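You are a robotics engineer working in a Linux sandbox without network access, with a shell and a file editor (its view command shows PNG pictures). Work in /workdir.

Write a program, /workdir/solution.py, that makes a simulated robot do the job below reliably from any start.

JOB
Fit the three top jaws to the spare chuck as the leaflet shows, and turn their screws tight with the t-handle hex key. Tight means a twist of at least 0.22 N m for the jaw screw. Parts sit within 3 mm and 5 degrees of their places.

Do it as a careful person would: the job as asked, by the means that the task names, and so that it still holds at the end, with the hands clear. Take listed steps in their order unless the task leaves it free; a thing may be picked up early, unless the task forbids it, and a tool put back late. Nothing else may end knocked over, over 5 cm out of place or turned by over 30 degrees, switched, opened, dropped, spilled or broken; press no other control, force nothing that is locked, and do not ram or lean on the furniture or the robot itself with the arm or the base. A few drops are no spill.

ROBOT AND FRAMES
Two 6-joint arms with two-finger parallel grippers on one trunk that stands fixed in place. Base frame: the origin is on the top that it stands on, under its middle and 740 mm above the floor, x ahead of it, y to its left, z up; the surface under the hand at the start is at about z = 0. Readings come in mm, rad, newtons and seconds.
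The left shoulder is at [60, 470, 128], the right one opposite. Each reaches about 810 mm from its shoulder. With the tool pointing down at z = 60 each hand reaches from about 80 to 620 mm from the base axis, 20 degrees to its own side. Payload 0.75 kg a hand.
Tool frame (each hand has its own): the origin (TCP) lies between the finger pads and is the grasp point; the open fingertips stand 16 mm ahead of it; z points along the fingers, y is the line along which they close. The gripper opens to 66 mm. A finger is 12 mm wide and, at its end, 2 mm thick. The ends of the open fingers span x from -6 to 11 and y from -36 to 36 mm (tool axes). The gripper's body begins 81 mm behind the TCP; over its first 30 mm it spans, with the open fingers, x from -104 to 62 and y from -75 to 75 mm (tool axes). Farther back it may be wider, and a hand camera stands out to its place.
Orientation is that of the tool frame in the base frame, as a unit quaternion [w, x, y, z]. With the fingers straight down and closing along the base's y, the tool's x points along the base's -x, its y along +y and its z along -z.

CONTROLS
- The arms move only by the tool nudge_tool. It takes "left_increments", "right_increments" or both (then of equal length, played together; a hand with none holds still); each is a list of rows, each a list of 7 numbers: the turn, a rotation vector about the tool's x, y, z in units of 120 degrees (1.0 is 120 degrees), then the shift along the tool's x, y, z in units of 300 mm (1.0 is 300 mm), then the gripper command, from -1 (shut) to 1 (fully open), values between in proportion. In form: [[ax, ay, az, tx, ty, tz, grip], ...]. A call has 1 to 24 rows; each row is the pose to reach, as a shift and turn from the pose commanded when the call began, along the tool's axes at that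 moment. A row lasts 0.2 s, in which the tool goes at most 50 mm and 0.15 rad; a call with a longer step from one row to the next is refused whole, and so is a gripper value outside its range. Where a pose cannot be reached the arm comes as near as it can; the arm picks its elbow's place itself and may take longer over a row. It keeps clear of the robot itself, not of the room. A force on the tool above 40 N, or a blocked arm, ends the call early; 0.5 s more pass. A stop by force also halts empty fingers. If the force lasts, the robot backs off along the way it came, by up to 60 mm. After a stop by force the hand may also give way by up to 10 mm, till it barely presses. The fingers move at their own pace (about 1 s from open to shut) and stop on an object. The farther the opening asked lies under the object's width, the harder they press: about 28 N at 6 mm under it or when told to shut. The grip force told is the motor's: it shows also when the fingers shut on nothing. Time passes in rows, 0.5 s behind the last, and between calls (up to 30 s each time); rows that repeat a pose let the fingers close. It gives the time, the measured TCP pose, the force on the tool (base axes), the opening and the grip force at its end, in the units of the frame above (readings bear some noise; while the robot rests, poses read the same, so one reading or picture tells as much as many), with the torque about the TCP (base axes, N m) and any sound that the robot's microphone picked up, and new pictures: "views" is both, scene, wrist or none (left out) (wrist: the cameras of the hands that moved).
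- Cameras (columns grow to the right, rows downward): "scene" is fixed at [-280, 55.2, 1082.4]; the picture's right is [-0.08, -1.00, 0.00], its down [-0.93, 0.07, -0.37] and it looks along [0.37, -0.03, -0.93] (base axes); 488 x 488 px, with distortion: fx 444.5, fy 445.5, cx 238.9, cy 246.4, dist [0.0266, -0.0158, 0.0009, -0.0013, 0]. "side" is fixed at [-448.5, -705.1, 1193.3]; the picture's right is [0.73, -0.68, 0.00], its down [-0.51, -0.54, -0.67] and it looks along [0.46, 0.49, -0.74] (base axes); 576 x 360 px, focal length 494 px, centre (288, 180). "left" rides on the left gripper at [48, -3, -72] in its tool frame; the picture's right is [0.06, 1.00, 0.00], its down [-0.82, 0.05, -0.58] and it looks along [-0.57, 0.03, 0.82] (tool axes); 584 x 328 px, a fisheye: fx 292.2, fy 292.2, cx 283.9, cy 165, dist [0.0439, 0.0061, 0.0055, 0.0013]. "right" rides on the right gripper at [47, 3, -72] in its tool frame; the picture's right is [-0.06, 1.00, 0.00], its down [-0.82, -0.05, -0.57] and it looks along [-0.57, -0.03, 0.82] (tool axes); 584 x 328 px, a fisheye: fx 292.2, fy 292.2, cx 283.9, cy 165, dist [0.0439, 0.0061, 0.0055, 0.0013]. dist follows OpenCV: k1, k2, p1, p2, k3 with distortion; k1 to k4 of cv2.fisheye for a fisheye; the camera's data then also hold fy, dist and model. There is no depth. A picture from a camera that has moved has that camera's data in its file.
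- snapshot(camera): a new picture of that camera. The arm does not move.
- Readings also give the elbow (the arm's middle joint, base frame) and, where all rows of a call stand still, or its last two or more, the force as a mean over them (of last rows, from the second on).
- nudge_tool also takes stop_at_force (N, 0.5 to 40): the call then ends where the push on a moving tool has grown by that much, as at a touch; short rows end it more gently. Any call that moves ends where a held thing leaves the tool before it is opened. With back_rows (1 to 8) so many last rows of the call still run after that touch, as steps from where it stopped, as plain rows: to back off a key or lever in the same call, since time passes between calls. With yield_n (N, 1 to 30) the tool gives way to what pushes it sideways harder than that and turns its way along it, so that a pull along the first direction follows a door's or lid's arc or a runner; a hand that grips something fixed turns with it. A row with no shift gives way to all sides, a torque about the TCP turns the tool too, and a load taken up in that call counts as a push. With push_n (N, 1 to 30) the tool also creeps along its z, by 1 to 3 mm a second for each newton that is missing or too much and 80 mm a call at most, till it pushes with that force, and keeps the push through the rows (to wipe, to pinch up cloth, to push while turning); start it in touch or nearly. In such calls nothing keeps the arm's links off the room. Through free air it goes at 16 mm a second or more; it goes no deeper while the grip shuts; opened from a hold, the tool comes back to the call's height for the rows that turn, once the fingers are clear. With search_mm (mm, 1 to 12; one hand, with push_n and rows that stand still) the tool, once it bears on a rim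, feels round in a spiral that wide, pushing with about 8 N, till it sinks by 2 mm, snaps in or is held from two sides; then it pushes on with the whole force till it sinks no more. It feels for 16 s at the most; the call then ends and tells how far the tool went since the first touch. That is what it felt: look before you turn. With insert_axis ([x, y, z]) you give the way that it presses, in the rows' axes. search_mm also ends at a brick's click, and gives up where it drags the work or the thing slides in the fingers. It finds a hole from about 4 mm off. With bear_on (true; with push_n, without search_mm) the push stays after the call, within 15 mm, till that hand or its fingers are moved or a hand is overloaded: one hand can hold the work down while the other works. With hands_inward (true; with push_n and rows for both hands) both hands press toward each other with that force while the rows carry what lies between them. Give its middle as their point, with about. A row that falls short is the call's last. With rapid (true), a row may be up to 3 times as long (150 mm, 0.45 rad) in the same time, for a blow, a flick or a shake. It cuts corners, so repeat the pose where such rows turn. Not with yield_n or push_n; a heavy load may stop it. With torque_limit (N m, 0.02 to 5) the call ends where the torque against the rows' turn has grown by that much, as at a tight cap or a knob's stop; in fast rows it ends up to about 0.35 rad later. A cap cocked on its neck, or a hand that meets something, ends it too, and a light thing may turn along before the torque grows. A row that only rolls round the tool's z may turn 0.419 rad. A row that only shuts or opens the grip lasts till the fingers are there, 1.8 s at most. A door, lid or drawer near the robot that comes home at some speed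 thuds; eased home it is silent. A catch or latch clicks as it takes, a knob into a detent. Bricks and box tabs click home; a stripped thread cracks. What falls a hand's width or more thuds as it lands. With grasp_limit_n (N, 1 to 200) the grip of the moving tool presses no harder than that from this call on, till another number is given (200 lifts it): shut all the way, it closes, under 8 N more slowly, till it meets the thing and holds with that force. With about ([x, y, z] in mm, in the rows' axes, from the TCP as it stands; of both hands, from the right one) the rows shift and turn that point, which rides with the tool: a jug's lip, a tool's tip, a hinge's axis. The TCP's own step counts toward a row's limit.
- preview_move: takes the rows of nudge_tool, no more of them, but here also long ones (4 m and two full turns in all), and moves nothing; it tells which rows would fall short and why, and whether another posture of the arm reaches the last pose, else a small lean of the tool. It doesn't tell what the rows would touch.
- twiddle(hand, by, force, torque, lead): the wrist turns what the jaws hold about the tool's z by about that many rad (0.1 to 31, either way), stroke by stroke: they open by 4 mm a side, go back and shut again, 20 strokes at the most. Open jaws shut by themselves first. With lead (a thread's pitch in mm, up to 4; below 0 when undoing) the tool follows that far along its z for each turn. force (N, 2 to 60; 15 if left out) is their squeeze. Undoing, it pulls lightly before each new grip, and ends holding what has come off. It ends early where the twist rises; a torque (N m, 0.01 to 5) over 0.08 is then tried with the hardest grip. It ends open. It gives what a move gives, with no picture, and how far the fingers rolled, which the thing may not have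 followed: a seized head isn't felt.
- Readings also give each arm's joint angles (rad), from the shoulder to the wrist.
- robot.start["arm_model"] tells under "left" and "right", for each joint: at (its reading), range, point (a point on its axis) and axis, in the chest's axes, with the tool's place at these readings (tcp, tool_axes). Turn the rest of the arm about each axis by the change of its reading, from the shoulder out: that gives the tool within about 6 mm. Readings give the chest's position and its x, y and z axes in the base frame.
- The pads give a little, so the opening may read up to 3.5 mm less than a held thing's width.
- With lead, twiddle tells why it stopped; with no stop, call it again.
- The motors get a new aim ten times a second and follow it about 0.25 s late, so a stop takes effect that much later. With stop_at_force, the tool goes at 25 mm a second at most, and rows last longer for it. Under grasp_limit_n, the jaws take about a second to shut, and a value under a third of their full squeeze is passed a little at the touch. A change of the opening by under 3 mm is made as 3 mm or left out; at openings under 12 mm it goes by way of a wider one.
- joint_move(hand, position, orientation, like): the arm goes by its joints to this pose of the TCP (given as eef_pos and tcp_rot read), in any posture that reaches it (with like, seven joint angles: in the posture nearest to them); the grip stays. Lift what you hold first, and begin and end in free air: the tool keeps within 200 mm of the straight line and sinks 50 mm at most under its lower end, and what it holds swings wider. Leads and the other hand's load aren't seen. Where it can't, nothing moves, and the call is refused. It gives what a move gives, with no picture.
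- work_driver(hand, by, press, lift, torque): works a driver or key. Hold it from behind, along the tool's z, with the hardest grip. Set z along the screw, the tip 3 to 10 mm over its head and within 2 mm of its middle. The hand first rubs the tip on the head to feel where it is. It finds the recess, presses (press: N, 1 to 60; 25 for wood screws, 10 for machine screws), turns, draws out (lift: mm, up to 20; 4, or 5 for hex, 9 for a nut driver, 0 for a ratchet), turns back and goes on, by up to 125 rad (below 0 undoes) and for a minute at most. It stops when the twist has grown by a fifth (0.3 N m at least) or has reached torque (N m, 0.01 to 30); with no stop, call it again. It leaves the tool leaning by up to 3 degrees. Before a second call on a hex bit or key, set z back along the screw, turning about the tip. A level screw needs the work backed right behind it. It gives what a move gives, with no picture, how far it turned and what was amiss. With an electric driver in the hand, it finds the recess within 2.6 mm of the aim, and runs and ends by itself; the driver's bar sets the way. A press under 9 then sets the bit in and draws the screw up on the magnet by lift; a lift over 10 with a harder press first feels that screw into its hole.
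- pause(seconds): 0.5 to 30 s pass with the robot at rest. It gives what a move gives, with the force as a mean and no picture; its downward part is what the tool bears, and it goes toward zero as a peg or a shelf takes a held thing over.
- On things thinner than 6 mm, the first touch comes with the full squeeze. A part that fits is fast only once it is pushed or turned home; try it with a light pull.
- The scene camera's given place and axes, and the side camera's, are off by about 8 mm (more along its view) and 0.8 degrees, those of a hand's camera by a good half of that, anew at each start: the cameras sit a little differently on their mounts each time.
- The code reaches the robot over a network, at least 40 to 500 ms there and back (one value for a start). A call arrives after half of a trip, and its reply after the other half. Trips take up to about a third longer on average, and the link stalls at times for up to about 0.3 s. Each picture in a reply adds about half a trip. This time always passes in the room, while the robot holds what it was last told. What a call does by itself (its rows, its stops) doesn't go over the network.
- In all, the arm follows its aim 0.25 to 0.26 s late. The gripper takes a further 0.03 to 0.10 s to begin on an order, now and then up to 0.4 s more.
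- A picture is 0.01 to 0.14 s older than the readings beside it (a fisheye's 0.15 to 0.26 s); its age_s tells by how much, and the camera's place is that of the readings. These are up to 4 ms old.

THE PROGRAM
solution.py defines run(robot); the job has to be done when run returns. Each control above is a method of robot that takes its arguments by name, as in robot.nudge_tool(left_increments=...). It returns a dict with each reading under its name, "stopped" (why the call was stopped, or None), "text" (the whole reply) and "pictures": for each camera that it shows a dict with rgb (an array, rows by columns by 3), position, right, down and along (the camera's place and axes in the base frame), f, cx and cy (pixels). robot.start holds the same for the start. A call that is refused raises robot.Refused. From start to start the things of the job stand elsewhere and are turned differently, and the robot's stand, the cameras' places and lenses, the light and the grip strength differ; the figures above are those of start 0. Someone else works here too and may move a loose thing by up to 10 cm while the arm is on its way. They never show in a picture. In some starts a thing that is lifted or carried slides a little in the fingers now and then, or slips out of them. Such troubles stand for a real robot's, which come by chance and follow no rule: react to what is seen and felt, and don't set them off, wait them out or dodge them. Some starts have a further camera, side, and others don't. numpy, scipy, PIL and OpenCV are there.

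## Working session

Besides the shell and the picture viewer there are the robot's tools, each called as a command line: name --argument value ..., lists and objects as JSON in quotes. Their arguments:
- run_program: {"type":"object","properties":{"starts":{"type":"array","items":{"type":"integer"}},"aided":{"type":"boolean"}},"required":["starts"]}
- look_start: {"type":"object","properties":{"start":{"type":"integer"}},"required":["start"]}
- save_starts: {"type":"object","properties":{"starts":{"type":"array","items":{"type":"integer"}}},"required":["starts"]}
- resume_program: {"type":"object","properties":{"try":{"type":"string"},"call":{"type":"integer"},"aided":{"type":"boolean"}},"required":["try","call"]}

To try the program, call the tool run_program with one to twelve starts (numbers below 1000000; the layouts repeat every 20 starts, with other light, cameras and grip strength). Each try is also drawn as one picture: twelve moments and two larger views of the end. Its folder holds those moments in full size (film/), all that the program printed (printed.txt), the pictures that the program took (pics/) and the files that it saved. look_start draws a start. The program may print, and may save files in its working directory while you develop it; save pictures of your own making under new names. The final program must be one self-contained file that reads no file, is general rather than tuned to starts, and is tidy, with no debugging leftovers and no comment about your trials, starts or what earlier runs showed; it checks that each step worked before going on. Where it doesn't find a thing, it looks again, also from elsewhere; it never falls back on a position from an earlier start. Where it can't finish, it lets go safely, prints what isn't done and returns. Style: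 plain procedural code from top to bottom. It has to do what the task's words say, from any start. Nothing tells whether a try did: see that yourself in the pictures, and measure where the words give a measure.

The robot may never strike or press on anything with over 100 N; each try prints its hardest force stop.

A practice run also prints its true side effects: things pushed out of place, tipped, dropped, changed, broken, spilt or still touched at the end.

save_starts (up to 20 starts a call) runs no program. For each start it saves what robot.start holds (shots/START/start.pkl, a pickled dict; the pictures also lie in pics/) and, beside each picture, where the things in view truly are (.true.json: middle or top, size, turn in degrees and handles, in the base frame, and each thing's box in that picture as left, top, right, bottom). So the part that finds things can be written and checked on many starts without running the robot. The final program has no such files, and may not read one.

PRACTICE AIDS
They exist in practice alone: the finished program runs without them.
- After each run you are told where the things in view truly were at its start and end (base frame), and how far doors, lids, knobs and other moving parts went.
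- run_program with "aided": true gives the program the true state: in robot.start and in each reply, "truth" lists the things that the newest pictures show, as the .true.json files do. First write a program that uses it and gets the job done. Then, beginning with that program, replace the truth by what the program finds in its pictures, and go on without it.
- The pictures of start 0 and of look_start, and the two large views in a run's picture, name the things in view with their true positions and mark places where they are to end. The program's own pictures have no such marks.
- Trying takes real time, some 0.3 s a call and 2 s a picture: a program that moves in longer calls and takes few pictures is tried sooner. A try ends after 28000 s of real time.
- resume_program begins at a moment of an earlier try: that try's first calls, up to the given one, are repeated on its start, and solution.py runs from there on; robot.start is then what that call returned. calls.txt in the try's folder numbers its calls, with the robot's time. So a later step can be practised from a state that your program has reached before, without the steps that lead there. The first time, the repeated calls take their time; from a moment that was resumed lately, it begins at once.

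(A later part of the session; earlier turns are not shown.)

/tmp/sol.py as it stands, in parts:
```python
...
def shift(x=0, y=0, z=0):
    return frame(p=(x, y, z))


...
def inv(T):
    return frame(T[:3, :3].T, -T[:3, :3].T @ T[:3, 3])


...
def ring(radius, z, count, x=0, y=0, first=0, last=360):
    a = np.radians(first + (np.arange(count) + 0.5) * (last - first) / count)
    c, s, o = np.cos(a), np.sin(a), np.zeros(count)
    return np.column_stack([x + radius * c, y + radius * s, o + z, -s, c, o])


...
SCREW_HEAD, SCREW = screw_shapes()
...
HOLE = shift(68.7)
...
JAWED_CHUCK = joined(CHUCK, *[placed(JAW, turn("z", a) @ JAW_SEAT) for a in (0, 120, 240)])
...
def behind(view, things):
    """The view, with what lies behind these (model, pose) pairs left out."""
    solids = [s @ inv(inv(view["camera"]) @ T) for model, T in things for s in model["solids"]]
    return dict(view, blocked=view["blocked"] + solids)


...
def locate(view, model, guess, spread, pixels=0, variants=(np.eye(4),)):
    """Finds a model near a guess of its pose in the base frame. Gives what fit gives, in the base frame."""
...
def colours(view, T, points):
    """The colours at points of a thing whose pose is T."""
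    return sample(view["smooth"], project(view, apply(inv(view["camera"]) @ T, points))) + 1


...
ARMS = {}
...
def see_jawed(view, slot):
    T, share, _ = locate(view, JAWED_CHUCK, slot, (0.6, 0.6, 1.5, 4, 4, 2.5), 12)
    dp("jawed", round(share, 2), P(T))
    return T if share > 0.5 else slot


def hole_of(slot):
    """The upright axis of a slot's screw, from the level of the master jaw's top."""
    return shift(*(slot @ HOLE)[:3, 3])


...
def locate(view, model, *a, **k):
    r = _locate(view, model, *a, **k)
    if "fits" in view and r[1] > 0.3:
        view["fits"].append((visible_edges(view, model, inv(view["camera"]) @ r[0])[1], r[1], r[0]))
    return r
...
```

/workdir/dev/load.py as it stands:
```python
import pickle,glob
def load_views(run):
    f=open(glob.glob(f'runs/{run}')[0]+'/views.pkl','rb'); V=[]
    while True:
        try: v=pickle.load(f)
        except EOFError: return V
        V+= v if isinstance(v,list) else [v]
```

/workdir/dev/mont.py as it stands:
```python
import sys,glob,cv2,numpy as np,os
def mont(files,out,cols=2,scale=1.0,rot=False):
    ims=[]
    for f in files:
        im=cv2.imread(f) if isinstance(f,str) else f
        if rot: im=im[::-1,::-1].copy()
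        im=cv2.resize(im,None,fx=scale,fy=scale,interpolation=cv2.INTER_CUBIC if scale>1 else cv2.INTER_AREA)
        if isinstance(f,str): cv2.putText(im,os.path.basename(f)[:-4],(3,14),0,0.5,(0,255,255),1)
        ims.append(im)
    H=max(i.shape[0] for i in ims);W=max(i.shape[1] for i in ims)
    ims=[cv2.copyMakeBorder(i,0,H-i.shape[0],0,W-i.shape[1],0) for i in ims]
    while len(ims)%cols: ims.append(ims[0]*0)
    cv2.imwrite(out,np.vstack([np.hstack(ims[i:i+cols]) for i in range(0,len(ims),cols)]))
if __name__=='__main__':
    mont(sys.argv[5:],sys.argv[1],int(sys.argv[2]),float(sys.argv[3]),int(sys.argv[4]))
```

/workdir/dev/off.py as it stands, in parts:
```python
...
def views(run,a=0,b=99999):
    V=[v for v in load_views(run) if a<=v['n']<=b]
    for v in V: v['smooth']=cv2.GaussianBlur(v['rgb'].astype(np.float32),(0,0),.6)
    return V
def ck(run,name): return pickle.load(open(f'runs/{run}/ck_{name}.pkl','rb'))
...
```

```bash
cd /workdir && cat src/8_* src/9_*; cat dev/hook.py dev/r4.py
```

```text
# ------------------------------------------------------------------ screws

def see_jawed(view, slot):
    T, share, _ = locate(view, JAWED_CHUCK, slot, (0.6, 0.6, 1.5, 4, 4, 2.5), 12)
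    dp("jawed", round(share, 2), P(T))
    return T if share > 0.5 else slot


def hole_of(slot):
    """The upright axis of a slot's screw, from the level of the master jaw's top."""
    return shift(*(slot @ HOLE)[:3, 3])


def screw_heading(robot, world, slot, grip):
    """The heading of a screw with which the right hand, in this grip, best gets it to its hole. Or None."""
    hand, solids, options = "right", furniture(world) + parts_around(world), []
    for heading in range(0, 360, 15):
        poses = [hole_of(slot) @ turn("z", heading) @ shift(z=z) @ grip for z in (45, 10)]
        if all(reachable(hand, T) for T in poses) and room(poses, 26, solids) > 1:
            options.append((max(0, 60 - bend(hand, poses[0])) + 0.05 * abs(joints(hand, poses[0])[5]), heading, poses))
    for cost, heading, poses in sorted(options, key=lambda item: item[0])[:5]:
        if route(robot, world, hand, poses[0], poses[1:]):
            return heading, cost
    return None


def screw_grips(robot, world, slot):
    """Grips by the head, from all sides, with which the hand can bring a screw to its hole."""
    ready_fingers(robot, "right", opening_for(15.6))
    grips = []
    for tilt in range(-40, 41, 10):
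        grip = shift(z=23.5 + 0.11 * abs(tilt)) @ down(tilt) @ shift(-3.4, 0, 0.075 * abs(tilt) - 13.8)
        found = screw_heading(robot, world, slot, grip)
        if found:
            grips += [(0.2 * (abs(tilt - 5) + found[1]) + 0.01 * abs(a - 210), turn("z", a), grip, 15.6)
                      for a in range(30, 390, 30)]
    return grips


def set_screw(robot, world, slot):
    """Stands the held screw in the jaw's hole. Gives whether it is seen there."""
    hand, arm = "right", ARMS["right"]
    heading, _ = screw_heading(robot, world, slot, inv(arm["load"])) or (None, None)
    dp("heading", heading)
    if heading is None:
        return False

    def at(height):
        return hole_of(slot) @ turn("z", heading) @ shift(z=height)

    if not travel(robot, world, hand, at(45) @ inv(arm["load"])):
        return False
    for height in (31, 23):
        view = look(robot, hand)
        if see_load(view) < 0.5:
            return False
        slot = see_jawed(view, slot)
        dp("screw", P(inv(arm["load"])), P(inv(at(0)) @ load(hand)))
        settle(robot, hand, at(height) @ inv(arm["load"]), 1.0, arm["load"][:3, 3], 3)
    if not lower_into(robot, hand, at(7), 15, 4):
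        return False
    set_fingers(robot, hand, 26)
    glide(robot, hand, shift(z=25) @ pose(hand))
    view = look(robot, hand)
    slot = see_jawed(view, slot)
    T, share, _ = locate(behind(view, [(JAWED_CHUCK, slot)]), SCREW_HEAD, at(2), (2, 2, 0.5, 1, 1, 10), 3,
                         [shift(z=z) for z in range(-6, 16, 3)])
    dp("stands", round(share, 2), P(inv(at(0)) @ T))
    return share > 0.45 and (inv(at(0)) @ T)[2, 3] < 8


# ------------------------------------------------------------------ one part after the other

STEPS = {"nut": ("left", nut_grips, set_nut), "jaw": ("left", jaw_grips, set_jaw), "screw": ("right", screw_grips, set_screw)}


def fit_part(robot, world, slot, kind):
    """Fetches a part and fits it at this slot. One that will not go in is put down and taken anew."""
    hand, find_grips, set_part = STEPS[kind]
    rest(robot, world, OTHER[hand])
    for _ in range(15):
        try:
            wanted = {other: sum(not s[other] for s in world["slots"]) for other in STEPS if STEPS[other][0] == hand}
            survey(robot, world, hand, wanted if hand == "left" else dict(wanted, key=1))
            grips = find_grips(robot, world, slot["pose"])
            if fetch(robot, world, hand, kind, grips):
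                if set_part(robot, world, slot["pose"]):
                    slot[kind] = True
                    return
                if ARMS[hand]["held"]:
                    put_down(robot, world, hand, grips)
                else:
                    world["lost"].append(pose(hand)[:2, 3])
        except Slipped:
            dp("SLIPPED", P(pose(hand)))
            world["lost"].append(pose(hand)[:2, 3])
    raise Failed(f"a {kind} could not be fitted")




# ------------------------------------------------------------------ the key
# It is held deep, with the fingertips on its shaft and its handle wedged between the fingers. The handle then
# fills the picture of the hand's own camera, so the free hand watches the tip.

KEY_GRIP = shift(z=53) @ down()
STROKE_START, STROKE = -160, 307
HEAD_LOOSE, HEAD_TIGHT = 31.7, 27.8


def see_key(robot, hand, key, mm):
    """The pose of the standing key, whose tip is known to about so many mm. None if it does not show there."""
    T, share, _ = locate(look(robot, hand), KEY, key, (2, 2, 8, mm, mm, mm), 25, [turn("z", a) for a in range(-8, 9, 4)])
    dp("key", round(share, 2), P(T))
    return T if share > 0.5 else None


def take_key(robot, world, hand):
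    """Takes the standing key from above and draws it out."""
    key, arm = world["key"][0], ARMS[hand]
    flip = min((turn("z", 0), turn("z", 180)), key=lambda F: abs(joints(hand, key @ F @ KEY_GRIP)[5]))
    for _ in range(3):
        arm["opening"] = 48
        if not travel(robot, world, hand, within_reach(hand, level(key) @ flip @ shift(22, 0, 79) @ KEY_GRIP)):
            break
        for x, z in ((18, 62), (0, 24)):
            T = see_key(robot, hand, key, 1.3)
            if T is None:
                break
            key = T
            glide(robot, hand, within_reach(hand, key @ flip @ shift(x, 0, z) @ KEY_GRIP), step=6)
        else:
            glide(robot, hand, key @ flip @ KEY_GRIP, step=4)
            settle(robot, hand, key @ flip @ KEY_GRIP, 0.8)
            if grasp(robot, hand, "key", key, 10):
                dp("key held", arm["width"], P(inv(arm["load"])))
                world["key"] = []
                if world["home"] is None:
                    world["home"] = key
                lifted = key @ shift(z=48 if key[2, 3] < 50 else 18)
                glide(robot, hand, within_reach(hand, lifted @ inv(arm["load"])), step=3)
                return
            dp("key not held", arm["width"])
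            set_fingers(robot, hand, 48)
    raise Failed(f"the {hand} hand could not take the key")


def key_at(hand, slot, height, wrist):
    """The upright tool's pose with the key's tip so high over a screw's axis and the last joint at this angle."""
    tip, tool = hole_of(slot) @ shift(z=height), down() @ shift(*-ARMS[hand]["load"][:3, 3])
    heading = 0
    for _ in range(2):
        heading += joints(hand, tip @ turn("z", heading) @ tool)[5] - wrist
    return tip @ turn("z", heading) @ tool


def key_room(hand, slot):
    """How well the hand reaches a screw with the key: the bend left in its elbow."""
    return bend(hand, hole_of(slot["pose"]) @ shift(z=38) @ KEY_GRIP)


def bring_key(robot, world, hand, slot):
    """Takes the key over a screw and the free hand beside it. Gives an arc of poses from which that hand can watch."""
    watcher = OTHER[hand]
    rest(robot, world, watcher)
    if not travel(robot, world, hand, within_reach(hand, key_at(hand, slot, 42, STROKE_START + 180))):
        raise Failed("the key could not be brought to a screw")
    ARMS[watcher]["opening"] = 66
    for first, last in ((60, 120), (45, 105), (75, 135), (70, 110), (35, 85), (90, 140), (60, 90)):
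        arc = [hole_of(slot) @ turn("z", heading) @ shift(215, 0, 165) @ down(42) @ shift(-47, 0, 72)
               for heading in np.linspace(first, last, 11) * (1 if watcher == "left" else -1)]
        if room(arc, 66, furniture(world)) > 5 and route(robot, world, watcher, arc[0], arc[2::2]):
            travel(robot, world, watcher, arc[0])
            dp("arc", first, last)
            return arc
    raise Failed("the free hand cannot get a view of the key")


def see_tip(robot, hand, slot):
    """Two directions across the free hand's line of sight, and how far along each the key's tip lies from where it
    is taken to be, as seen from the screw. None if it does not show."""
    view = behind(look(robot, OTHER[hand]), [(finger_shape(ARMS[hand]["width"]), pose(hand))])
    seen, share, _ = locate(behind(view, [(KEY, load(hand))]), JAWED_CHUCK, slot, (1, 1, 2, 6, 6, 4), 20)
    if share > 0.5:
        guess = hole_of(seen) @ inv(hole_of(slot)) @ load(hand)
        T, share, _ = locate(behind(view, [(JAWED_CHUCK, seen)]), KEY, guess, (2, 8, 2, 10, 5, 5), 20,
                             [shift(z=91) @ turn("y", a) @ shift(z=-91) for a in range(-12, 13, 2)])
    dp("   tip", round(share, 2), P(seen))
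    if share > 0.5:
        sight = T[:3, 3] - view["camera"][:3, 3]
        sideways = np.cross(sight, [0, 0, 1])
        across = unit(np.array([sideways, np.cross(sideways, sight)]))
        dp("      miss", across.T @ across @ (T[:3, 3] - guess[:3, 3]))
        return across, across @ (T[:3, 3] - guess[:3, 3])
    return None


def change_view(robot, watcher, arc):
    """Takes the watching hand to the other end of its arc."""
    follow(robot, watcher, [joints(watcher, T) for T in arc])
    arc.reverse()


def sight_key(robot, hand, slot, arc):
    """Turns the key back to the start of a stroke, and sees it on the way from both ends of the arc.

    Corrects its place in the hand, where it may have swung about its handle. Gives the slot's pose as it counts
    for that hand, or None.
    """
    arm = ARMS[hand]
    terms, misses, trust = [np.diag([0.12, 0.15, 0.08, 0.15, 0.15, 0.25])], [np.zeros(6)], np.diag([1, 0.35])
    for degrees in (180, 90, 0, None):
        if degrees is None:
            change_view(robot, OTHER[hand], arc)
        else:
            roll(robot, hand, STROKE_START + degrees - arm["q"][5])
        found = see_tip(robot, hand, slot)
        if found is None:
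            return None
        terms.append(trust @ found[0] @ np.hstack([pose(hand)[:3, :3], -np.eye(3)]))
        misses.append(trust @ found[1])
    x = np.linalg.lstsq(np.vstack(terms), np.concatenate(misses), rcond=None)[0]
    if np.linalg.norm(x[3:]) > 6:
        return None
    tip = arm["load"][:3, 3] + x[:3]
    arm["load"] = shift(*tip) @ turn("y", np.degrees(tip[0] / 91)) @ turn("z", yaw_of(arm["load"])) @ down()
    dp("sighted", x, "rest", (np.vstack(terms) @ x - np.concatenate(misses))[6:], "load", arm["load"][:3, 3])
    return shift(*x[3:]) @ slot


def tip_over(hand, slot):
    return (inv(hole_of(slot)) @ load(hand))[:3, 3]


def twist(reply, hand):
    return reply[hand + "_wrist_torque"][2]


def stroke(robot, hand, slot, top):
    """Turns the key through one stroke under a light push, on a screw whose head is so high.

    Gives whether the key sank into the head and whether the twist rose.
    """
    sunk = False
    for quarter, step in enumerate((5, 7, 7, 7)):
        centred = pose(hand) if sunk else pose(hand) @ turn("z", STROKE / 4) @ ARMS[hand]["load"]
        off = apply(inv(hole_of(slot)), centred[:3, 3])
        reply = roll(robot, hand, STROKE / 4, step, (*-0.5 * off[:2], 0), torque_limit=0.2, push_n=2)
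        tip = tip_over(hand, slot)
        dp("   ", off[:2], tip, reply[hand + "_contact_force"], twist(reply, hand), ARMS[hand]["width"], round(180 - lean_of(pose(hand)), 1))
        sunk = 15 < tip[2] < top - 2 and np.hypot(*tip[:2]) < 6
        if not sunk and (quarter > 0 or tip[2] < top - 2):
            break
        if reply["stopped"] or twist(reply, hand) > 0.2:
            return sunk, True
    return sunk, False


def pull_tight(robot, hand):
    """Turns on in small steps to about twice the twist that is asked, then lets off. Gives the twist that it reached."""
    twists = []
    while len(twists) < 14 and sum(t > 0.46 for t in twists) < 2 and ARMS[hand]["q"][5] < 172:
        twists.append(twist(roll(robot, hand, 2), hand))
    dp("twists", twists, ARMS[hand]["width"])
    for _ in range(12):
        if twist(roll(robot, hand, -1.5), hand) < 0.05:
            break
    return min(sorted(twists)[-2:], default=0)


def tip_height(robot, hand, slot, arc):
    """How high the key's tip stands on the screw's axis, as seen from both ends of the arc. Infinite if it is not there."""
    first = see_tip(robot, hand, slot)
    change_view(robot, OTHER[hand], arc)
    second = see_tip(robot, hand, slot)
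    if first is None or second is None:
        return np.inf
    miss = np.linalg.lstsq(np.vstack([first[0], second[0]]), np.r_[first[1], second[1]], rcond=None)[0]
    tip = tip_over(hand, slot) + miss
    dp("socket", tip, miss)
    return tip[2] if np.hypot(*tip[:2]) < 4.5 and tip[2] > 17 else np.inf


def reseat_key(robot, world, hand, tip):
    """Takes a new hold of the key, which stands in a screw's head with its tip at this place."""
    key, tool = tip @ turn("z", yaw_of(load(hand))), tip @ turn("z", yaw_of(pose(hand))) @ KEY_GRIP
    set_fingers(robot, hand, 26)
    renew_aim(robot, hand)
    settle(robot, hand, tool, 0.8)
    if not grasp(robot, hand, "key", key, 10):
        leave_key(robot, world, hand)
        raise Slipped(hand)
    dp("reseated", ARMS[hand]["width"], P(inv(ARMS[hand]["load"])))


def draw_key(robot, hand, slot):
    if not ARMS[hand]["sure"]:
        renew_aim(robot, hand)
    glide(robot, hand, shift(z=39 - tip_over(hand, slot)[2]) @ pose(hand), step=3)


def tighten(robot, world, hand, slot):
    """Runs a screw down with the held key and turns it tight. The key stays in its head. Gives the slot's pose."""
    arm, seen = ARMS[hand], slot["pose"]
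    arc = bring_key(robot, world, hand, seen)
    for count in range(20):
        found = sight_key(robot, hand, seen, arc)
        if found is None:
            glide(robot, hand, within_reach(hand, key_at(hand, seen, 44 + count % 3 * 4, STROKE_START)))
            continue
        seen, (askew, _, length) = found, np.abs(arm["load"][:3, 3])
        if hand == "right" and askew > 5:
            put_key_back(robot, world)
            take_key(robot, world, hand)
            arc = bring_key(robot, world, hand, seen)
            continue
        settle(robot, hand, key_at(hand, seen, slot["head"] + 3, STROKE_START), 0.8, arm["load"][:3, 3], 4)
        dp("over", P(inv(hole_of(seen)) @ load(hand)))
        glide(robot, hand, key_at(hand, seen, slot["head"] - 1.5, STROKE_START), step=1.5, free=False)
        dp("down", P(inv(hole_of(seen)) @ load(hand)), slot["head"])
        top = np.clip(tip_over(hand, seen)[2], slot["head"], HEAD_LOOSE)
        sunk, resists = stroke(robot, hand, seen, top)
        slot["head"] = max(HEAD_TIGHT, top - 1.2 * sunk)
        firm = resists and pull_tight(robot, hand) > 0.33
        badly_held = askew > 3 or length < 43
        height = tip_height(robot, hand, seen, arc) if firm or (sunk and badly_held) else np.inf
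        if badly_held and height < HEAD_TIGHT - 2.5:
            reseat_key(robot, world, hand, hole_of(seen) @ shift(z=height))
        if firm and height < HEAD_TIGHT:
            slot.update(tight=True, head=HEAD_TIGHT)
            return seen
        draw_key(robot, hand, seen)
    raise Failed("a screw did not get tight")


def leave_key(robot, world, hand):
    """Lets go of the key where it stands, sees that it stays there and takes the hand away."""
    key = level(load(hand))
    set_fingers(robot, hand, 30)
    set_fingers(robot, hand, 56)
    glide(robot, hand, within_reach(hand, shift(z=78) @ pose(hand)), step=5)
    glide(robot, hand, within_reach(hand, pose(hand) @ shift(20)))
    if see_key(robot, hand, key, 3) is None:
        raise Slipped(hand)
    world["key"] = [key]
    rest(robot, world, hand)


def put_key_back(robot, world):
    hand, arm, home = "right", ARMS["right"], world["home"]
    nearest = min(world["slots"], key=lambda slot: apart(hole_of(slot["pose"]), pose(hand)))["pose"]
    arc = bring_key(robot, world, hand, nearest)
    for _ in range(2):
        seen = sight_key(robot, hand, nearest, arc)
        nearest = nearest if seen is None else seen
    rest(robot, world, "left")
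    for place in (level(home), level(home) @ turn("z", 180)):
        if travel(robot, world, hand, place @ shift(z=50) @ inv(arm["load"])):
            if lower_into(robot, hand, place @ shift(z=25), 17, 5, 0):
                glide(robot, hand, place @ shift(z=1) @ inv(arm["load"]), step=3, free=False)
                dp("home", P(inv(place) @ load(hand)))
                leave_key(robot, world, hand)
                return
    raise Failed("the key could not be put back")


def work_key(robot, world):
    """The right hand fetches the key and tightens what it reaches. For the rest it stands the key in a screw's head."""
    loose = [slot for slot in world["slots"] if not slot["tight"]]
    near = [slot for slot in loose if key_room("right", slot) > 40]
    far = [slot for slot in loose if key_room("right", slot) <= 40]
    both = max(world["slots"], key=lambda slot: min(key_room("left", slot), key_room("right", slot)))
    turns = [("right", near)]
    if far:
        turns = [(hand, [slot for slot in slots if slot is not both] + [both])
                 for hand, slots in (("right", near), ("left", far))]
    for hand, slots in turns:
        take_key(robot, world, hand)
        for slot in slots:
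            seen = tighten(robot, world, hand, slot)
            checkpoint(f"tight{DEV['n']}", world)
            if far and slot is both:
                rest(robot, world, OTHER[hand])
                leave_key(robot, world, hand)
            else:
                draw_key(robot, hand, seen)
    if far:
        take_key(robot, world, "right")
    put_key_back(robot, world)


def tighten_all(robot, world):
    """Does the work with the key, and takes it up again if the key slips out of the fingers."""
    for _ in range(5):
        try:
            survey(robot, world, "right", {"key": 1})
            if world["key"]:
                return work_key(robot, world)
        except Slipped as slip:
            dp("SLIPPED", P(pose(slip.args[0])))
            world["lost"].append(pose(slip.args[0])[:2, 3])
            rest(robot, world, "left")
    raise Failed("the key was not found")


# ------------------------------------------------------------------ the job

def let_go(robot, world):
    """Sets down whatever is still held and takes both hands clear."""
    for hand, arm in ARMS.items():
        try:
            if arm["held"] == "key":
                put_key_back(robot, world)
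            elif arm["held"]:
                put_down(robot, world, hand)
            rest(robot, world, hand)
        except (Failed, Slipped, robot.Refused) as trouble:
            print(f"The {hand} hand could not be cleared: {trouble}")


def run(robot):
    world = {"leaflet": find_leaflet(robot.start["pictures"]["scene"]), "slots": [], "stands": [], "lost": [],
             "home": None, "nut": [], "jaw": [], "screw": [], "key": []}
    start_arms(robot)
    try:
        clear_leaflet(robot)
        for hand in ARMS:
            calibrate_mount(robot, hand)
        world["chuck"] = calibrate_arms(robot)
        dp("chuck", P(world["chuck"]), ARMS["left"]["offset"], ARMS["right"]["offset"])
        for T in sorted([world["chuck"] @ turn("z", a) for a in (0, 120, 240)], key=lambda T: T[0, 0] + 0.3 * T[1, 0]):
            world["slots"].append({"pose": T, "nut": False, "jaw": False, "screw": False, "tight": False,
                                   "head": HEAD_LOOSE})
        checkpoint("cal", world)
        for kind in STEPS:
            for slot in world["slots"]:
                fit_part(robot, world, slot, kind)
                checkpoint(f"{kind}{sum(s[kind] for s in world['slots']) - 1}", world)
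        tighten_all(robot, world)
        print("All three jaws are fitted and tight, and the key is back in its holder.")
    except (Failed, robot.Refused) as trouble:
        print(f"Stopped: {trouble}.")
        dp(traceback.format_exc())
        for step, words in (("nut", "T-nuts not in their slots"), ("jaw", "jaws not set"),
                            ("screw", "screws not put in"), ("tight", "screws not tight")):
            print(f"{words}: {3 - sum(slot[step] for slot in world['slots'])}")
        if world["slots"]:
            let_go(robot, world)


# ================= DEV HOOKS
import pickle, time, os, traceback
np.set_printoptions(precision=1, suppress=True, linewidth=200)
DEV = {"n": 0, "log": [], "views": [], "time": 0, "truth": None, "out": open("dev.txt", "w")}
def dp(*a):
    print(f"[{DEV['n']} {DEV['time']:.0f}s]", *a, file=DEV["out"], flush=True)
def P(T):
    return f"({T[0,3]:.1f},{T[1,3]:.1f},{T[2,3]:.1f} yaw {yaw_of(T):.1f} lean {lean_of(T):.1f})"
class Spy:
    def __init__(self, robot):
        self.r = robot; self.start = robot.start; self.Refused = robot.Refused
        DEV["truth"] = robot.start.get("truth")
    def __getattr__(self, name):
        f = getattr(self.r, name)
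        def call(**k):
            r = f(**k)
            DEV["n"] += 1
            DEV["time"] = r.get("time", DEV["time"])
            if r.get("truth"): DEV["truth"] = r["truth"]
            DEV["log"].append((DEV["n"], name, k, {a: b for a, b in r.items() if a != "pictures"}))
            if r.get("stopped"): dp("  STOP", name, r["stopped"][:200])
            return r
        return call
_look = look
def look(robot, hand):
    flush_views(3)
    v = _look(robot, hand); v["n"] = DEV["n"]; v["fits"] = []; v["truth"] = DEV["truth"]; DEV["views"].append(v); return v
VIEWS = open("views.pkl", "wb")
def flush_views(keep):
    while len(DEV["views"]) > keep:
        v = {k: x for k, x in DEV["views"].pop(0).items() if k not in ("smooth", "maps")}
        pickle.dump(v, VIEWS); VIEWS.flush()
_locate = locate
def locate(view, model, *a, **k):
    r = _locate(view, model, *a, **k)
    if "fits" in view and r[1] > 0.3:
        view["fits"].append((visible_edges(view, model, inv(view["camera"]) @ r[0])[1], r[1], r[0]))
    return r
def checkpoint(name, state):
    pickle.dump((DEV["n"], ARMS, state), open(f"ck_{name}.pkl", "wb")); dp("checkpoint", name)
def restore(robot, path):
    n, arms, state = pickle.load(open(path, "rb"))
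    DEV["n"] = n; ARMS.update(arms); note(robot.start)
    if isinstance(state, dict):
        state.setdefault("lost", []); state.setdefault("stands", []); state.setdefault("home", None)
        for s in state["slots"]: s.setdefault("head", HEAD_LOOSE)
    return state
def finish():
    pickle.dump(DEV["log"], open("log.pkl", "wb"))
    flush_views(0)
main = run
def run(robot):
    t = time.process_time()
    try:
        main(Spy(robot))
    except Exception:
        print(traceback.format_exc()[-130:]); dp(traceback.format_exc())
    finally:
        finish(); print("calls", DEV["n"], "time", round(DEV["time"]), "cpu", round(time.process_time() - t))
def trace(name, show=lambda r: r):
    f = globals()[name]
    def g(*a, **k):
        r = f(*a, **k)
        try: dp(name, show(r))
        except Exception as e: dp(name, "?", e)
        return r
    globals()[name] = g
trace("pick", lambda r: r and [(a["width"], P(inv(a["load"]))) for a in ARMS.values() if a["held"]])
trace("choose_grip", lambda r: r and (P(r[1]), round(180 - lean_of(r[1] @ r[2])), round(yaw_of(r[1] @ r[2])), r[3]))
_survey = survey
def survey(robot, world, hand, wanted):
    n = DEV["n"]; _survey(robot, world, hand, wanted)
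    if DEV["n"] > n: dp("survey", {k: [tuple(int(round(x)) for x in (*T[:3, 3], lean_of(T))) for T in world[k]] for k in wanted})
def flow(robot, world):
    for name in STEPS:
        for k, slot in enumerate(world["slots"]):
            if not slot[name]:
                fit_part(robot, world, slot, name); checkpoint(f"{name}{k}", world)
    tighten_all(robot, world)
    print("ALL DONE")
```

```bash
cd /workdir && grep -h "stands" runs/043_*/dev.txt runs/039_*/dev.txt | awk '{print $4, $5, $9}' | column -c 200; cat dev/off.py; cat dev/t4.py; cat dev/t1.py; cat dev/brief.sh; cat dev/keystat.py; df -h /workdir | tail -1
```

```text
import pickle,sys,json,glob,time,numpy as np
exec(''.join(open(f).read() for f in sorted(glob.glob('src/[1-9]*.py'))))
np.set_printoptions(precision=2,suppress=True,linewidth=200)
sys.path.insert(0,'dev')
from mont import mont
from load import load_views
def views(run,a=0,b=99999):
    V=[v for v in load_views(run) if a<=v['n']<=b]
    for v in V: v['smooth']=cv2.GaussianBlur(v['rgb'].astype(np.float32),(0,0),.6)
    return V
def ck(run,name): return pickle.load(open(f'runs/{run}/ck_{name}.pkl','rb'))
def truth(run):
    s=int(run.split('start')[1])%20; out={}
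    for f in glob.glob(f'shots/{s}/pics/*.true.json'):
        for t in json.load(open(f))['things']: out[t['name'],tuple(t['centre'])]=t
    return list(out.values())
def P(T): return f"({T[0,3]:.1f},{T[1,3]:.1f},{T[2,3]:.1f} yaw {yaw_of(T):.1f} lean {lean_of(T):.1f})"
def draw(v,items,s=2,g=.7,crop=None):
    im=cv2.resize((255*(v['rgb'][:,:,::-1]/255.)**g).astype(np.uint8),None,fx=s,fy=s,interpolation=cv2.INTER_CUBIC)
    for k,(m,T) in enumerate(items):
        for p in visible_edges(v,m,inv(v['camera'])@T)[1]: cv2.circle(im,tuple(int(x) for x in np.round(((p+.5)*s-.5)*16)),int(16*max(.7,s*.28)),[(0,255,0),(0,0,255),(255,0,255),(255,255,0)][k%4],-1,cv2.LINE_AA,4)
    if crop is not None:
        u,w=np.array(crop[:2])*s; r=int(crop[2]*s); im=np.pad(im,((r,r),(r,r),(0,0)))[int(w):int(w)+2*r,int(u):int(u)+2*r]
    return np.ascontiguousarray(im)
def rect(v,T,ax,rng,s=6,g=.6):
    u,w=np.meshgrid(np.arange(rng[0],rng[1],1/s),np.arange(rng[3],rng[2],-1/s))
    uv=project(v,apply(inv(v['camera'])@T,np.stack(np.broadcast_arrays(*ax(u,w)),-1)))
    im=cv2.remap(v['rgb'][:,:,::-1].copy(),uv.astype(np.float32),None,cv2.INTER_CUBIC)
    im=(255*(im/255.)**g).astype(np.uint8)
    for x in range(-200,200,5):
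        X=int((x-rng[0])*s); Y=int((rng[3]-x)*s); l=12 if x%10==0 else 6
        cv2.line(im,(X,0),(X,l),(255,0,0),1); cv2.line(im,(0,Y),(l,Y),(255,0,0),1)
        if x%10==0: cv2.putText(im,str(x),(X-8,25),0,.4,(255,0,0),1); cv2.putText(im,str(x),(14,Y+4),0,.4,(255,0,0),1)
    return im
def joint(fn,d,free,items,reaches=(4,3,3,2,2,2,1.5),sig=2.0):
    """items: [view, T in camera frame]"""
    d=dict(d); d0=dict(d)
    for reach in reaches:
        m=fn(d); dm=[]
        for k in free:
            e=dict(d); e[k]+=1e-3; dm.append((fn(e)['edges'][:,:3]-m['edges'][:,:3])/1e-3)
        n=len(free); A=np.eye(n)/sig**2; b=np.array([(d0[k]-d[k])/sig**2 for k in free]); keep=[];res=[]
        for v,T in items:
            i,uv,nr=visible_edges(v,m,T)
            if len(i)<12: keep.append(None); continue
            off,cl=find_steps(v,uv,nr,reach); w=cl*np.where(crowded(uv,nr),.2,1)/(1+(off/(.35*reach))**2)**2
            Q=m['edges'][i,:3]
            J=np.column_stack([((project(v,apply(T@exp(x),Q))-uv)*nr).sum(1)/1e-4 for x in np.eye(6)*1e-4])
            K=np.column_stack([((project(v,apply(T,Q+x[i]*1e-3))-uv)*nr).sum(1)/1e-3 for x in dm])
            Hp=J.T@(w[:,None]*J)+np.diag([100,100,100,.003,.003,.003]); Hpk=J.T@(w[:,None]*K); g=J.T@(w*off)
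            Hi=np.linalg.inv(Hp)
            A+=K.T@(w[:,None]*K)-Hpk.T@Hi@Hpk; b+=K.T@(w*off)-Hpk.T@Hi@g
            keep.append((Hi,Hpk,g)); res.append(np.mean(np.minimum(2*cl,1)*(np.abs(off)<.7)))
        x=np.linalg.solve(A,b)
        for k,val in zip(free,x): d[k]+=val
        for it,kp in zip(items,keep):
            if kp: it[1]=it[1]@exp(kp[0]@(kp[2]-kp[1]@x))
    s=np.sqrt(np.diag(np.linalg.inv(A)))*.4
    print(' '.join(f'{k}={d[k]:.2f}({e:.2f})' for k,e in zip(free,s))); print('shares',np.round(res,2))
    return d
exec(open('dev/off.py').read())
n,arms,world=ck('042_start87','jaw0'); ARMS.update(arms)
v=views('042_start87',445,445)[0]
ARMS['left'].update(held='jaw',load=inv(shift(-0.4,-0.1,22.5)@turn('z',180)@down(10.4)))
print(see_load(v),P(inv(ARMS['left']['load'])))
v=views('042_start87',445,445)[0]; L=ARMS['left']['load']; R=[]
for z in range(-10,-30,-3):
  for a in range(-18,19,6):
    G=v['tool']@shift(3.4,0,10)@turn('y',a)@shift(-3.4,0,-10)@L@shift(z=z)
    T,s,_=locate(v,JAW,G,(0.7,15,0.7,5,0.5,5),12); R.append((s,z,a,T))
R.sort(key=lambda r:-r[0])
for s,z,a,T in R[:5]: print(round(s,2),z,a,P(inv(inv(v['tool'])@T)))
cv2.imwrite('v/a.png',draw(v,[(JAW,R[0][3])],s=3,crop=(290,100,110)))
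exec(open('dev/off.py').read())
def dp(*a): print(*a)
run,ckrun,ckn,a,b,kinds=sys.argv[1],sys.argv[2],sys.argv[3],int(sys.argv[4]),int(sys.argv[5]),sys.argv[6].split(',')
n,arms,world=ck(ckrun,ckn); ARMS.update(arms)
for v in views(run,a,b):
    if v['width']<60: continue
    w=dict(world,nut=[],jaw=[],screw=[],key=[] if 'key' in kinds else world['key'],stands=list(world['stands'])); note_parts(v,w)
    t=time.time(); print('view',v['n'],P(v['tool']),{k:len(w[k]) for k in kinds})
    for k in kinds: print(' ',k,[P(T) for T in search_fallen(v,w,k)],round(time.time()-t,1))
#!/bin/bash
# notable lines of runs
for r in "$@"; do echo "== $r $(tail -1 $r/printed.txt)"; grep -v "torque grew" $r/dev.txt | grep -E "SLIPPED|STOP|pick False|choose_grip None|put down|fallen|Error|Failed|not held" | cut -c1-110 | head -${N:-12}; done
import re,sys,glob,numpy as np
rows=[]
for d in sys.argv[1:]:
    L=open(d+'/dev.txt').read().split('\n'); cur=None; n=0; per=[]; loads=[]
    for l in L:
        m=re.search(r'sighted .* load \[(.*)\]',l)
        if m: load=[float(x) for x in m.group(1).split()]; loads.append(load)
        m=re.search(r'over \(([-\d.]+),([-\d.]+),([-\d.]+)',l)
        if m: cur={'run':d[5:],'over':[float(x) for x in m.groups()],'load':load,'st':[]}; rows.append(cur); n+=1
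        m=re.search(r'\] down \(([-\d.]+),([-\d.]+),([-\d.]+)',l)
        if m: cur['down']=[float(x) for x in m.groups()]
        m=re.search(r'\]     \[.*?\] \[(.*?)\] \[(.*?)\]',l)
        if m: cur['st'].append([float(x) for x in m.group(1).split()]+[float(m.group(2).split(',')[2])])
        if 'checkpoint tight' in l: per.append(n); n=0
    if loads:
        A=np.array(loads); print(d[5:],per,n or '', 'x %.1f..%.1f z %.1f..%.1f'%(A[:,0].min(),A[:,0].max(),A[:,2].min(),A[:,2].max()))
rows=[r for r in rows if r['st'] and abs(r['load'][0])<3.5]
off=np.array([np.hypot(*r['down'][:2]) for r in rows]); drop=np.array([r['st'][-1][2]<26.5 for r in rows])
for a,b in ((0,.7),(.7,1.2),(1.2,1.7),(1.7,2.2),(2.2,2.8),(2.8,3.5),(3.5,9)):
    k=(off>=a)&(off<b); print(a,b,k.sum(),round(drop[k].mean(),2) if k.any() else '')
D=np.array([np.subtract(r['down'],r['over']) for r in rows]); print('drift mean',D.mean(0).round(2),'sd',D.std(0).round(2))
import collections
print('quarter of drop',collections.Counter(next((k for k,s in enumerate(r['st']) if s[2]<min(26.5,r['down'][2]-1) or s[2]<25.5),9) for r in rows))
/dev/vda        252G   11G   71G  14% /bash: column: command not found
```

```bash
cd /workdir && grep -n -A12 "checkpoint screw1" runs/043_start91/dev.txt | head -40; grep "fallen" runs/043_start91/dev.txt | sort -k6 | uniq | head -30; grep -h "fallen?" runs/04*/dev.txt runs/039*/dev.txt | grep -v screw | awk '{print $4,$5}' | column -c 200
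```

```text
116:[523 626s] checkpoint screw1
117-[534 628s] choose_grip ('(43.5,-337.4,5.9 yaw -120.0 lean 0.0)', 20, -120, 15.6)
118-[546 644s]   close (0.1,0.0,0.4 yaw -0.0 lean 0.0)
119-[551 650s]   slid [-0.7 -0.1  0.3] 2
120-[551 650s] pick [(15.0, '(-7.2,-0.2,36.4 yaw -0.1 lean 158.0)')]
121-[552 650s] heading 135
122-[558 659s] jawed 0.79 (150.6,-51.2,79.1 yaw 59.9 lean 0.9)
123-[558 659s] screw (-7.4,-0.2,36.3 yaw -0.1 lean 156.5) (-0.5,-1.4,44.9 yaw -0.0 lean 1.3)
124-[562 662s] jawed 0.77 (150.9,-51.5,79.0 yaw 59.9 lean 1.1)
125-[562 662s] screw (-7.5,-0.1,35.9 yaw -0.1 lean 155.2) (-0.4,0.1,31.4 yaw 0.1 lean 1.3)
126-[566 669s] lower (-0.3,0.4,14.9 yaw 0.0 lean 0.1) (-0.3,-1.0,-1.2 yaw -0.0 lean 0.2)
127-[570 673s] jawed 0.78 (150.4,-51.3,79.1 yaw 60.1 lean 0.8)
128-[570 673s] stands 0.87 (-0.1,-0.5,16.8 yaw -0.0 lean 0.7)
[975 1141s]    fallen? screw 0.58 (120.4,-45.6,100.7 yaw 40.4 lean 180.0)
[1516 1753s]    fallen? screw 0.6 (120.5,-45.5,100.7 yaw -157.1 lean 180.0)
[1822 2099s]    fallen? screw 0.63 (120.7,-45.5,100.7 yaw 20.1 lean 180.0)
[638 761s]    fallen? screw 0.62 (120.7,-46.0,100.7 yaw 130.6 lean 180.0)
[842 993s]    fallen? screw 0.6 (120.8,-46.0,100.7 yaw -119.0 lean 180.0)
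[1312 1521s]    fallen? screw 0.62 (120.8,-46.0,100.7 yaw -81.1 lean 180.0)
[1567 1807s]    fallen? screw 0.58 (121.1,-73.0,75.1 yaw 18.9 lean 81.0)
[791 930s]    fallen? screw 0.56 (121.1,-73.4,75.5 yaw 16.8 lean 81.0)
[1026 1196s]    fallen? screw 0.57 (121.2,-73.2,75.1 yaw 19.5 lean 81.0)
[1771 2038s]    fallen? screw 0.57 (121.3,-73.3,75.1 yaw 19.2 lean 81.0)
[893 1047s]    fallen? screw 0.64 (121.4,-73.2,75.1 yaw 21.9 lean 81.0)
[1363 1575s]    fallen? screw 0.56 (121.4,-73.6,75.5 yaw 17.0 lean 81.0)
[1669 1923s]    fallen? screw 0.62 (121.6,-71.8,74.6 yaw 21.7 lean 81.0)
[1465 1691s]    fallen? screw 0.62 (121.6,-72.9,74.9 yaw 22.5 lean 81.0)
[1128 1313s]    fallen? screw 0.58 (121.6,-74.1,75.5 yaw 18.9 lean 81.0)
[689 815s]    fallen? screw 0.6 (121.8,-72.6,75.0 yaw 21.1 lean 81.0)
[1230 1428s]    fallen? screw 0.65 (122.1,-72.9,74.7 yaw 25.0 lean 81.0)bash: column: command not found
```

```bash
cd /workdir && grep -h "stands" runs/043_*/dev.txt runs/039_*/dev.txt | awk '{printf "%s %s; ", $4, $5}'; echo; grep -h "fallen?" runs/04*/dev.txt runs/039*/dev.txt | grep -v screw | awk '{printf "%s %s; ", $4,$5}'; cat dev/load.py; cat dev/r7.py
```

```text
0.82 (0.1,-0.4,1.5; 0.84 (0.2,-0.0,1.8; 0.88 (0.1,-0.4,1.7; 0.75 (0.3,-0.3,2.9; 0.8 (0.1,0.3,2.2; 0.78 (0.3,0.2,2.4; 0.82 (0.1,-0.4,2.7; 0.77 (0.2,-0.0,3.0; 0.84 (0.2,0.2,2.5; 0.78 (0.1,-0.1,2.0; 0.82 (0.1,-0.1,2.5; 0.87 (-0.1,-0.5,16.8; 0.79 (0.1,-0.5,2.4; 0.79 (0.1,0.2,2.3; 0.84 (0.0,0.2,1.9; 0.75 (0.3,-0.3,3.4; 0.76 (0.4,0.4,2.6; 0.82 (0.1,-0.1,2.7; 0.81 (0.1,-0.3,1.7; 0.72 (0.2,0.3,1.5; 0.82 (0.1,0.2,1.9; 0.7 (0.4,-0.4,4.0; 0.78 (0.2,0.0,2.2; 0.75 (0.2,0.1,2.7; 0.71 (0.3,-0.3,3.8; 0.77 (0.2,0.1,2.2; 0.85 (0.2,0.3,2.9; 0.81 (0.1,-0.7,2.1; 0.64 (0.4,-0.1,4.4; 0.79 (0.1,0.1,2.2; 0.86 (0.1,-0.3,2.8; 0.76 (0.0,-0.0,2.6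; 0.8 (0.2,0.1,2.2; 0.78 (0.2,-0.2,3.2; 0.71 (0.3,-0.0,4.4; 0.8 (0.2,0.3,2.3; 0.73 (0.1,-0.2,2.4; 0.7 (0.2,-0.1,1.6; 0.75 (0.1,0.3,2.3; 0.77 (0.1,-0.6,2.2; 0.73 (0.2,-0.0,2.5; 0.76 (0.2,0.2,1.9; 0.82 (0.1,-0.2,2.5; 0.79 (0.1,0.1,2.7; 0.78 (0.3,-0.3,2.7; 0.81 (0.1,-0.2,2.6; 0.64 (0.6,-0.1,4.9; 0.78 (0.2,-0.1,2.5; 0.8 (0.2,-0.8,1.8; 0.75 (0.1,-0.0,1.2; 0.87 (0.0,0.2,1.7; 0.84 (0.1,-0.4,2.5; 0.82 (0.1,0.1,2.5; 0.81 (0.1,0.1,1.8; 0.77 (0.1,-0.3,3.1; 0.67 (0.3,-0.0,3.9; 0.81 (0.1,-0.1,2.5; 0.75 (0.2,-0.3,2.9; 0.8 (0.1,0.0,2.1; 0.84 (0.0,-0.0,2.7; 0.84 (0.1,-0.5,2.9; 0.73 (0.4,0.1,4.1; 0.85 (0.2,0.4,2.2; 0.84 (0.2,-0.5,2.8; 0.76 (0.2,0.0,2.6; 0.79 (0.2,-0.0,2.3; 0.85 (-0.0,-0.2,2.7; 0.77 (0.2,-0.0,2.5; 0.82 (0.1,-0.2,2.8; 0.81 (-0.1,-0.2,1.5; 0.79 (0.0,0.0,1.1; 0.82 (0.0,0.2,2.5; 
nut 0.62; nut 0.61; nut 0.73; jaw 0.62; jaw 0.8; import pickle,glob
def load_views(run):
    f=open(glob.glob(f'runs/{run}')[0]+'/views.pkl','rb'); V=[]
    while True:
        try: v=pickle.load(f)
        except EOFError: return V
        V+= v if isinstance(v,list) else [v]
_take = take_key
def take_key(robot, world, hand):
    if ARMS[hand]["held"] != "key": _take(robot, world, hand)
def main(robot):
    run, home = {902: ("039_start86", (184.2,-249.9,9.6,90.5)), 1017: ("039_start87", (179.2,-250,8.6,90))}[int(robot.start["time"])]
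    world = restore(robot, f"/workdir/runs/{run}/ck_screw2.pkl")
    world["key"] = []; world["home"] = shift(*home[:3]) @ turn("z", home[3])
    ARMS["right"].update(held="key", opening=0.0, load=shift(z=53) @ turn("z", 180) @ down())
    ARMS["left"].update(opening=66.0)
    for hand in ARMS: renew_aim(robot, hand)
    draw_key(robot, "right", world["slots"][2]["pose"])
    world["slots"][2]["head"] = 29.3
    work_key(robot, world); print("DONE")
```

```bash
cd /workdir && cat > dev/t5.py <<'E'
exec(open('dev/off.py').read())
def dp(*a): pass
import re
for run in sorted(glob.glob('runs/043_*')):
    run=run[5:]
    L=open(f'runs/{run}/dev.txt').read()
    ns=[int(m) for m in re.findall(r'\[(\d+) \d+s\] stands',L)]
    n,arms,world=ck(run,'jaw2'); ARMS.update(arms)
    V=[v for v in views(run,ns[0],ns[-1]) if v['n'] in ns]
    for k,v in enumerate(V):
        out=[]
        for j in range(3):
            slot=see_jawed(v,world['slots'][j]['pose'])
            T,share,_=locate(behind(v,[(JAWED_CHUCK,slot)]),SCREW_HEAD,hole_of(slot)@shift(z=2),(2,2,.5,1,1,5),3,[shift(z=z) for z in (-3,0,3)])
            out.append('%s%.2f %.1f'%('*' if j==k else '+' if j<k else ' ',share,(inv(hole_of(slot))@T)[2,3]))
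        print(run,k,out)
E
python3 dev/t5.py
```

```text
043_start102 0 ['*0.82 1.5', ' 0.00 2.0', ' 0.00 -1.9']
043_start102 1 ['+0.85 1.7', '*0.81 1.7', ' 0.00 -1.7']
043_start102 2 ['+0.00 2.0', '+0.00 2.0', '*0.85 1.7']
043_start86 0 ['*0.74 2.9', ' 0.60 -1.2', ' 0.00 2.0']
043_start86 1 ['+0.00 2.0', '*0.80 2.2', ' 0.00 -1.7']
043_start86 2 ['+0.00 2.0', '+0.00 2.0', '*0.78 2.2']
043_start90 0 ['*0.82 2.7', ' 0.00 -1.8', ' 0.00 2.0']
043_start90 1 ['+0.00 2.0', '*0.73 3.1', ' 0.00 -1.7']
043_start90 2 ['+0.00 2.0', '+0.00 2.0', '*0.81 2.4']
043_start91 0 ['*0.78 2.0', ' 0.00 -1.8', ' 0.00 2.0']
043_start91 1 ['+0.00 2.0', '*0.80 2.6', ' 0.60 -1.4']
043_start91 2 ['+0.81 1.5', '+0.00 2.0', '*0.64 7.8']
043_start92 0 ['*0.78 2.7', ' 0.58 0.5', ' 0.00 2.0']
043_start92 1 ['+0.00 2.0', '*0.80 2.3', ' 0.00 -2.3']
043_start92 2 ['+0.00 2.0', '+0.00 2.0', '*0.82 1.9']
043_start93 0 ['*0.75 3.4', ' 0.00 -1.8', ' 0.00 2.0']
043_start93 1 ['+0.00 2.0', '*0.68 2.7', ' 0.00 -1.7']
043_start93 2 ['+0.00 2.0', '+0.00 2.0', '*0.78 2.6']
043_start94 0 ['*0.81 1.7', ' 0.00 -1.7', ' 0.00 2.0']
043_start94 1 ['+0.87 2.0', '*0.73 1.7', ' 0.00 -2.4']
043_start94 2 ['+0.00 2.0', '+0.00 2.0', '*0.83 1.8']
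043_start95 0 ['*0.70 3.8', ' 0.00 2.0', ' 0.00 2.0']
043_start95 1 ['+0.00 2.0', '*0.77 2.3', ' 0.00 -2.0']
043_start95 2 ['+0.00 2.0', '+0.00 2.0', '*0.78 2.7']
043_start96 0 ['*0.70 3.6', ' 0.51 -0.1', ' 0.00 2.0']
043_start96 1 ['+0.00 2.0', '*0.75 2.5', ' 0.00 -1.7']
043_start96 2 ['+0.00 2.0', '+0.00 2.0', '*0.83 2.9']
043_start97 0 ['*0.81 2.2', ' 0.57 -1.4', ' 0.00 2.0']
043_start97 1 ['+0.00 2.0', '*0.63 4.3', ' 0.00 -1.8']
043_start97 2 ['+0.00 2.0', '+0.00 2.0', '*0.80 2.2']
043_start98 0 ['*0.86 2.6', ' 0.18 6.1', ' 0.00 2.0']
043_start98 1 ['+0.00 2.0', '*0.77 2.7', ' 0.00 -2.1']
043_start98 2 ['+0.00 2.0', '+0.00 2.0', '*0.77 2.3']
043_start99 0 ['*0.79 3.1', ' 0.00 2.6', ' 0.00 2.0']
043_start99 1 ['+0.00 2.0', '*0.75 4.2', ' 0.00 -1.7']
043_start99 2 ['+0.00 2.0', '+0.00 2.0', '*0.76 2.4']
```

```bash
cd /workdir && python3 - <<'E'
s=open('dev/t5.py').read()
s=s.replace("""            out.append('%s%.2f %.1f'%('*' if j==k else '+' if j<k else ' ',share,(inv(hole_of(slot))@T)[2,3]))""",
"""            hd=np.median(colours(v,T,ring(6.2,30,12)[:,:3])[:,1]); st=np.median(colours(v,slot@HOLE,ring(12,27.8,12)[:,:3])[:,1])
            if share>0: out.append('%s%.2f %.1f c %.2f'%('*' if j==k else '+' if j<k else ' ',share,(inv(hole_of(slot))@T)[2,3],hd/st))""")
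open('dev/t5.py','w').write(s)
E
python3 dev/t5.py
```

```text
043_start102 0 ['*0.82 1.5 c 0.34']
043_start102 1 ['+0.85 1.7 c 0.42', '*0.81 1.7 c 0.35']
043_start102 2 ['*0.85 1.7 c 0.44']
043_start86 0 ['*0.74 2.9 c 0.34', ' 0.60 -1.2 c 0.30']
043_start86 1 ['*0.80 2.2 c 0.34']
043_start86 2 ['*0.78 2.2 c 0.35']
043_start90 0 ['*0.82 2.7 c 0.33']
043_start90 1 ['*0.73 3.1 c 0.33']
043_start90 2 ['*0.81 2.4 c 0.40']
043_start91 0 ['*0.78 2.0 c 0.33']
043_start91 1 ['*0.80 2.6 c 0.33', ' 0.60 -1.4 c 0.40']
043_start91 2 ['+0.81 1.5 c 0.39', '*0.64 7.8 c 0.35']
043_start92 0 ['*0.78 2.7 c 0.35', ' 0.58 0.5 c 0.30']
043_start92 1 ['*0.80 2.3 c 0.35']
043_start92 2 ['*0.82 1.9 c 0.39']
043_start93 0 ['*0.75 3.4 c 0.33']
043_start93 1 ['*0.68 2.7 c 0.36']
043_start93 2 ['*0.78 2.6 c 0.37']
043_start94 0 ['*0.81 1.7 c 0.36']
043_start94 1 ['+0.87 2.0 c 0.41', '*0.73 1.7 c 0.36']
043_start94 2 ['*0.83 1.8 c 0.40']
043_start95 0 ['*0.70 3.8 c 0.35']
043_start95 1 ['*0.77 2.3 c 0.35']
043_start95 2 ['*0.78 2.7 c 0.35']
043_start96 0 ['*0.70 3.6 c 0.35', ' 0.51 -0.1 c 0.39']
043_start96 1 ['*0.75 2.5 c 0.37']
043_start96 2 ['*0.83 2.9 c 0.37']
043_start97 0 ['*0.81 2.2 c 0.33', ' 0.57 -1.4 c 0.38']
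043_start97 1 ['*0.63 4.3 c 0.34']
043_start97 2 ['*0.80 2.2 c 0.35']
043_start98 0 ['*0.86 2.6 c 0.35', ' 0.18 6.1 c 1.00']
043_start98 1 ['*0.77 2.7 c 0.36']
043_start98 2 ['*0.77 2.3 c 0.36']
043_start99 0 ['*0.79 3.1 c 0.34']
043_start99 1 ['*0.75 4.2 c 0.35']
043_start99 2 ['*0.76 2.4 c 0.34']
```

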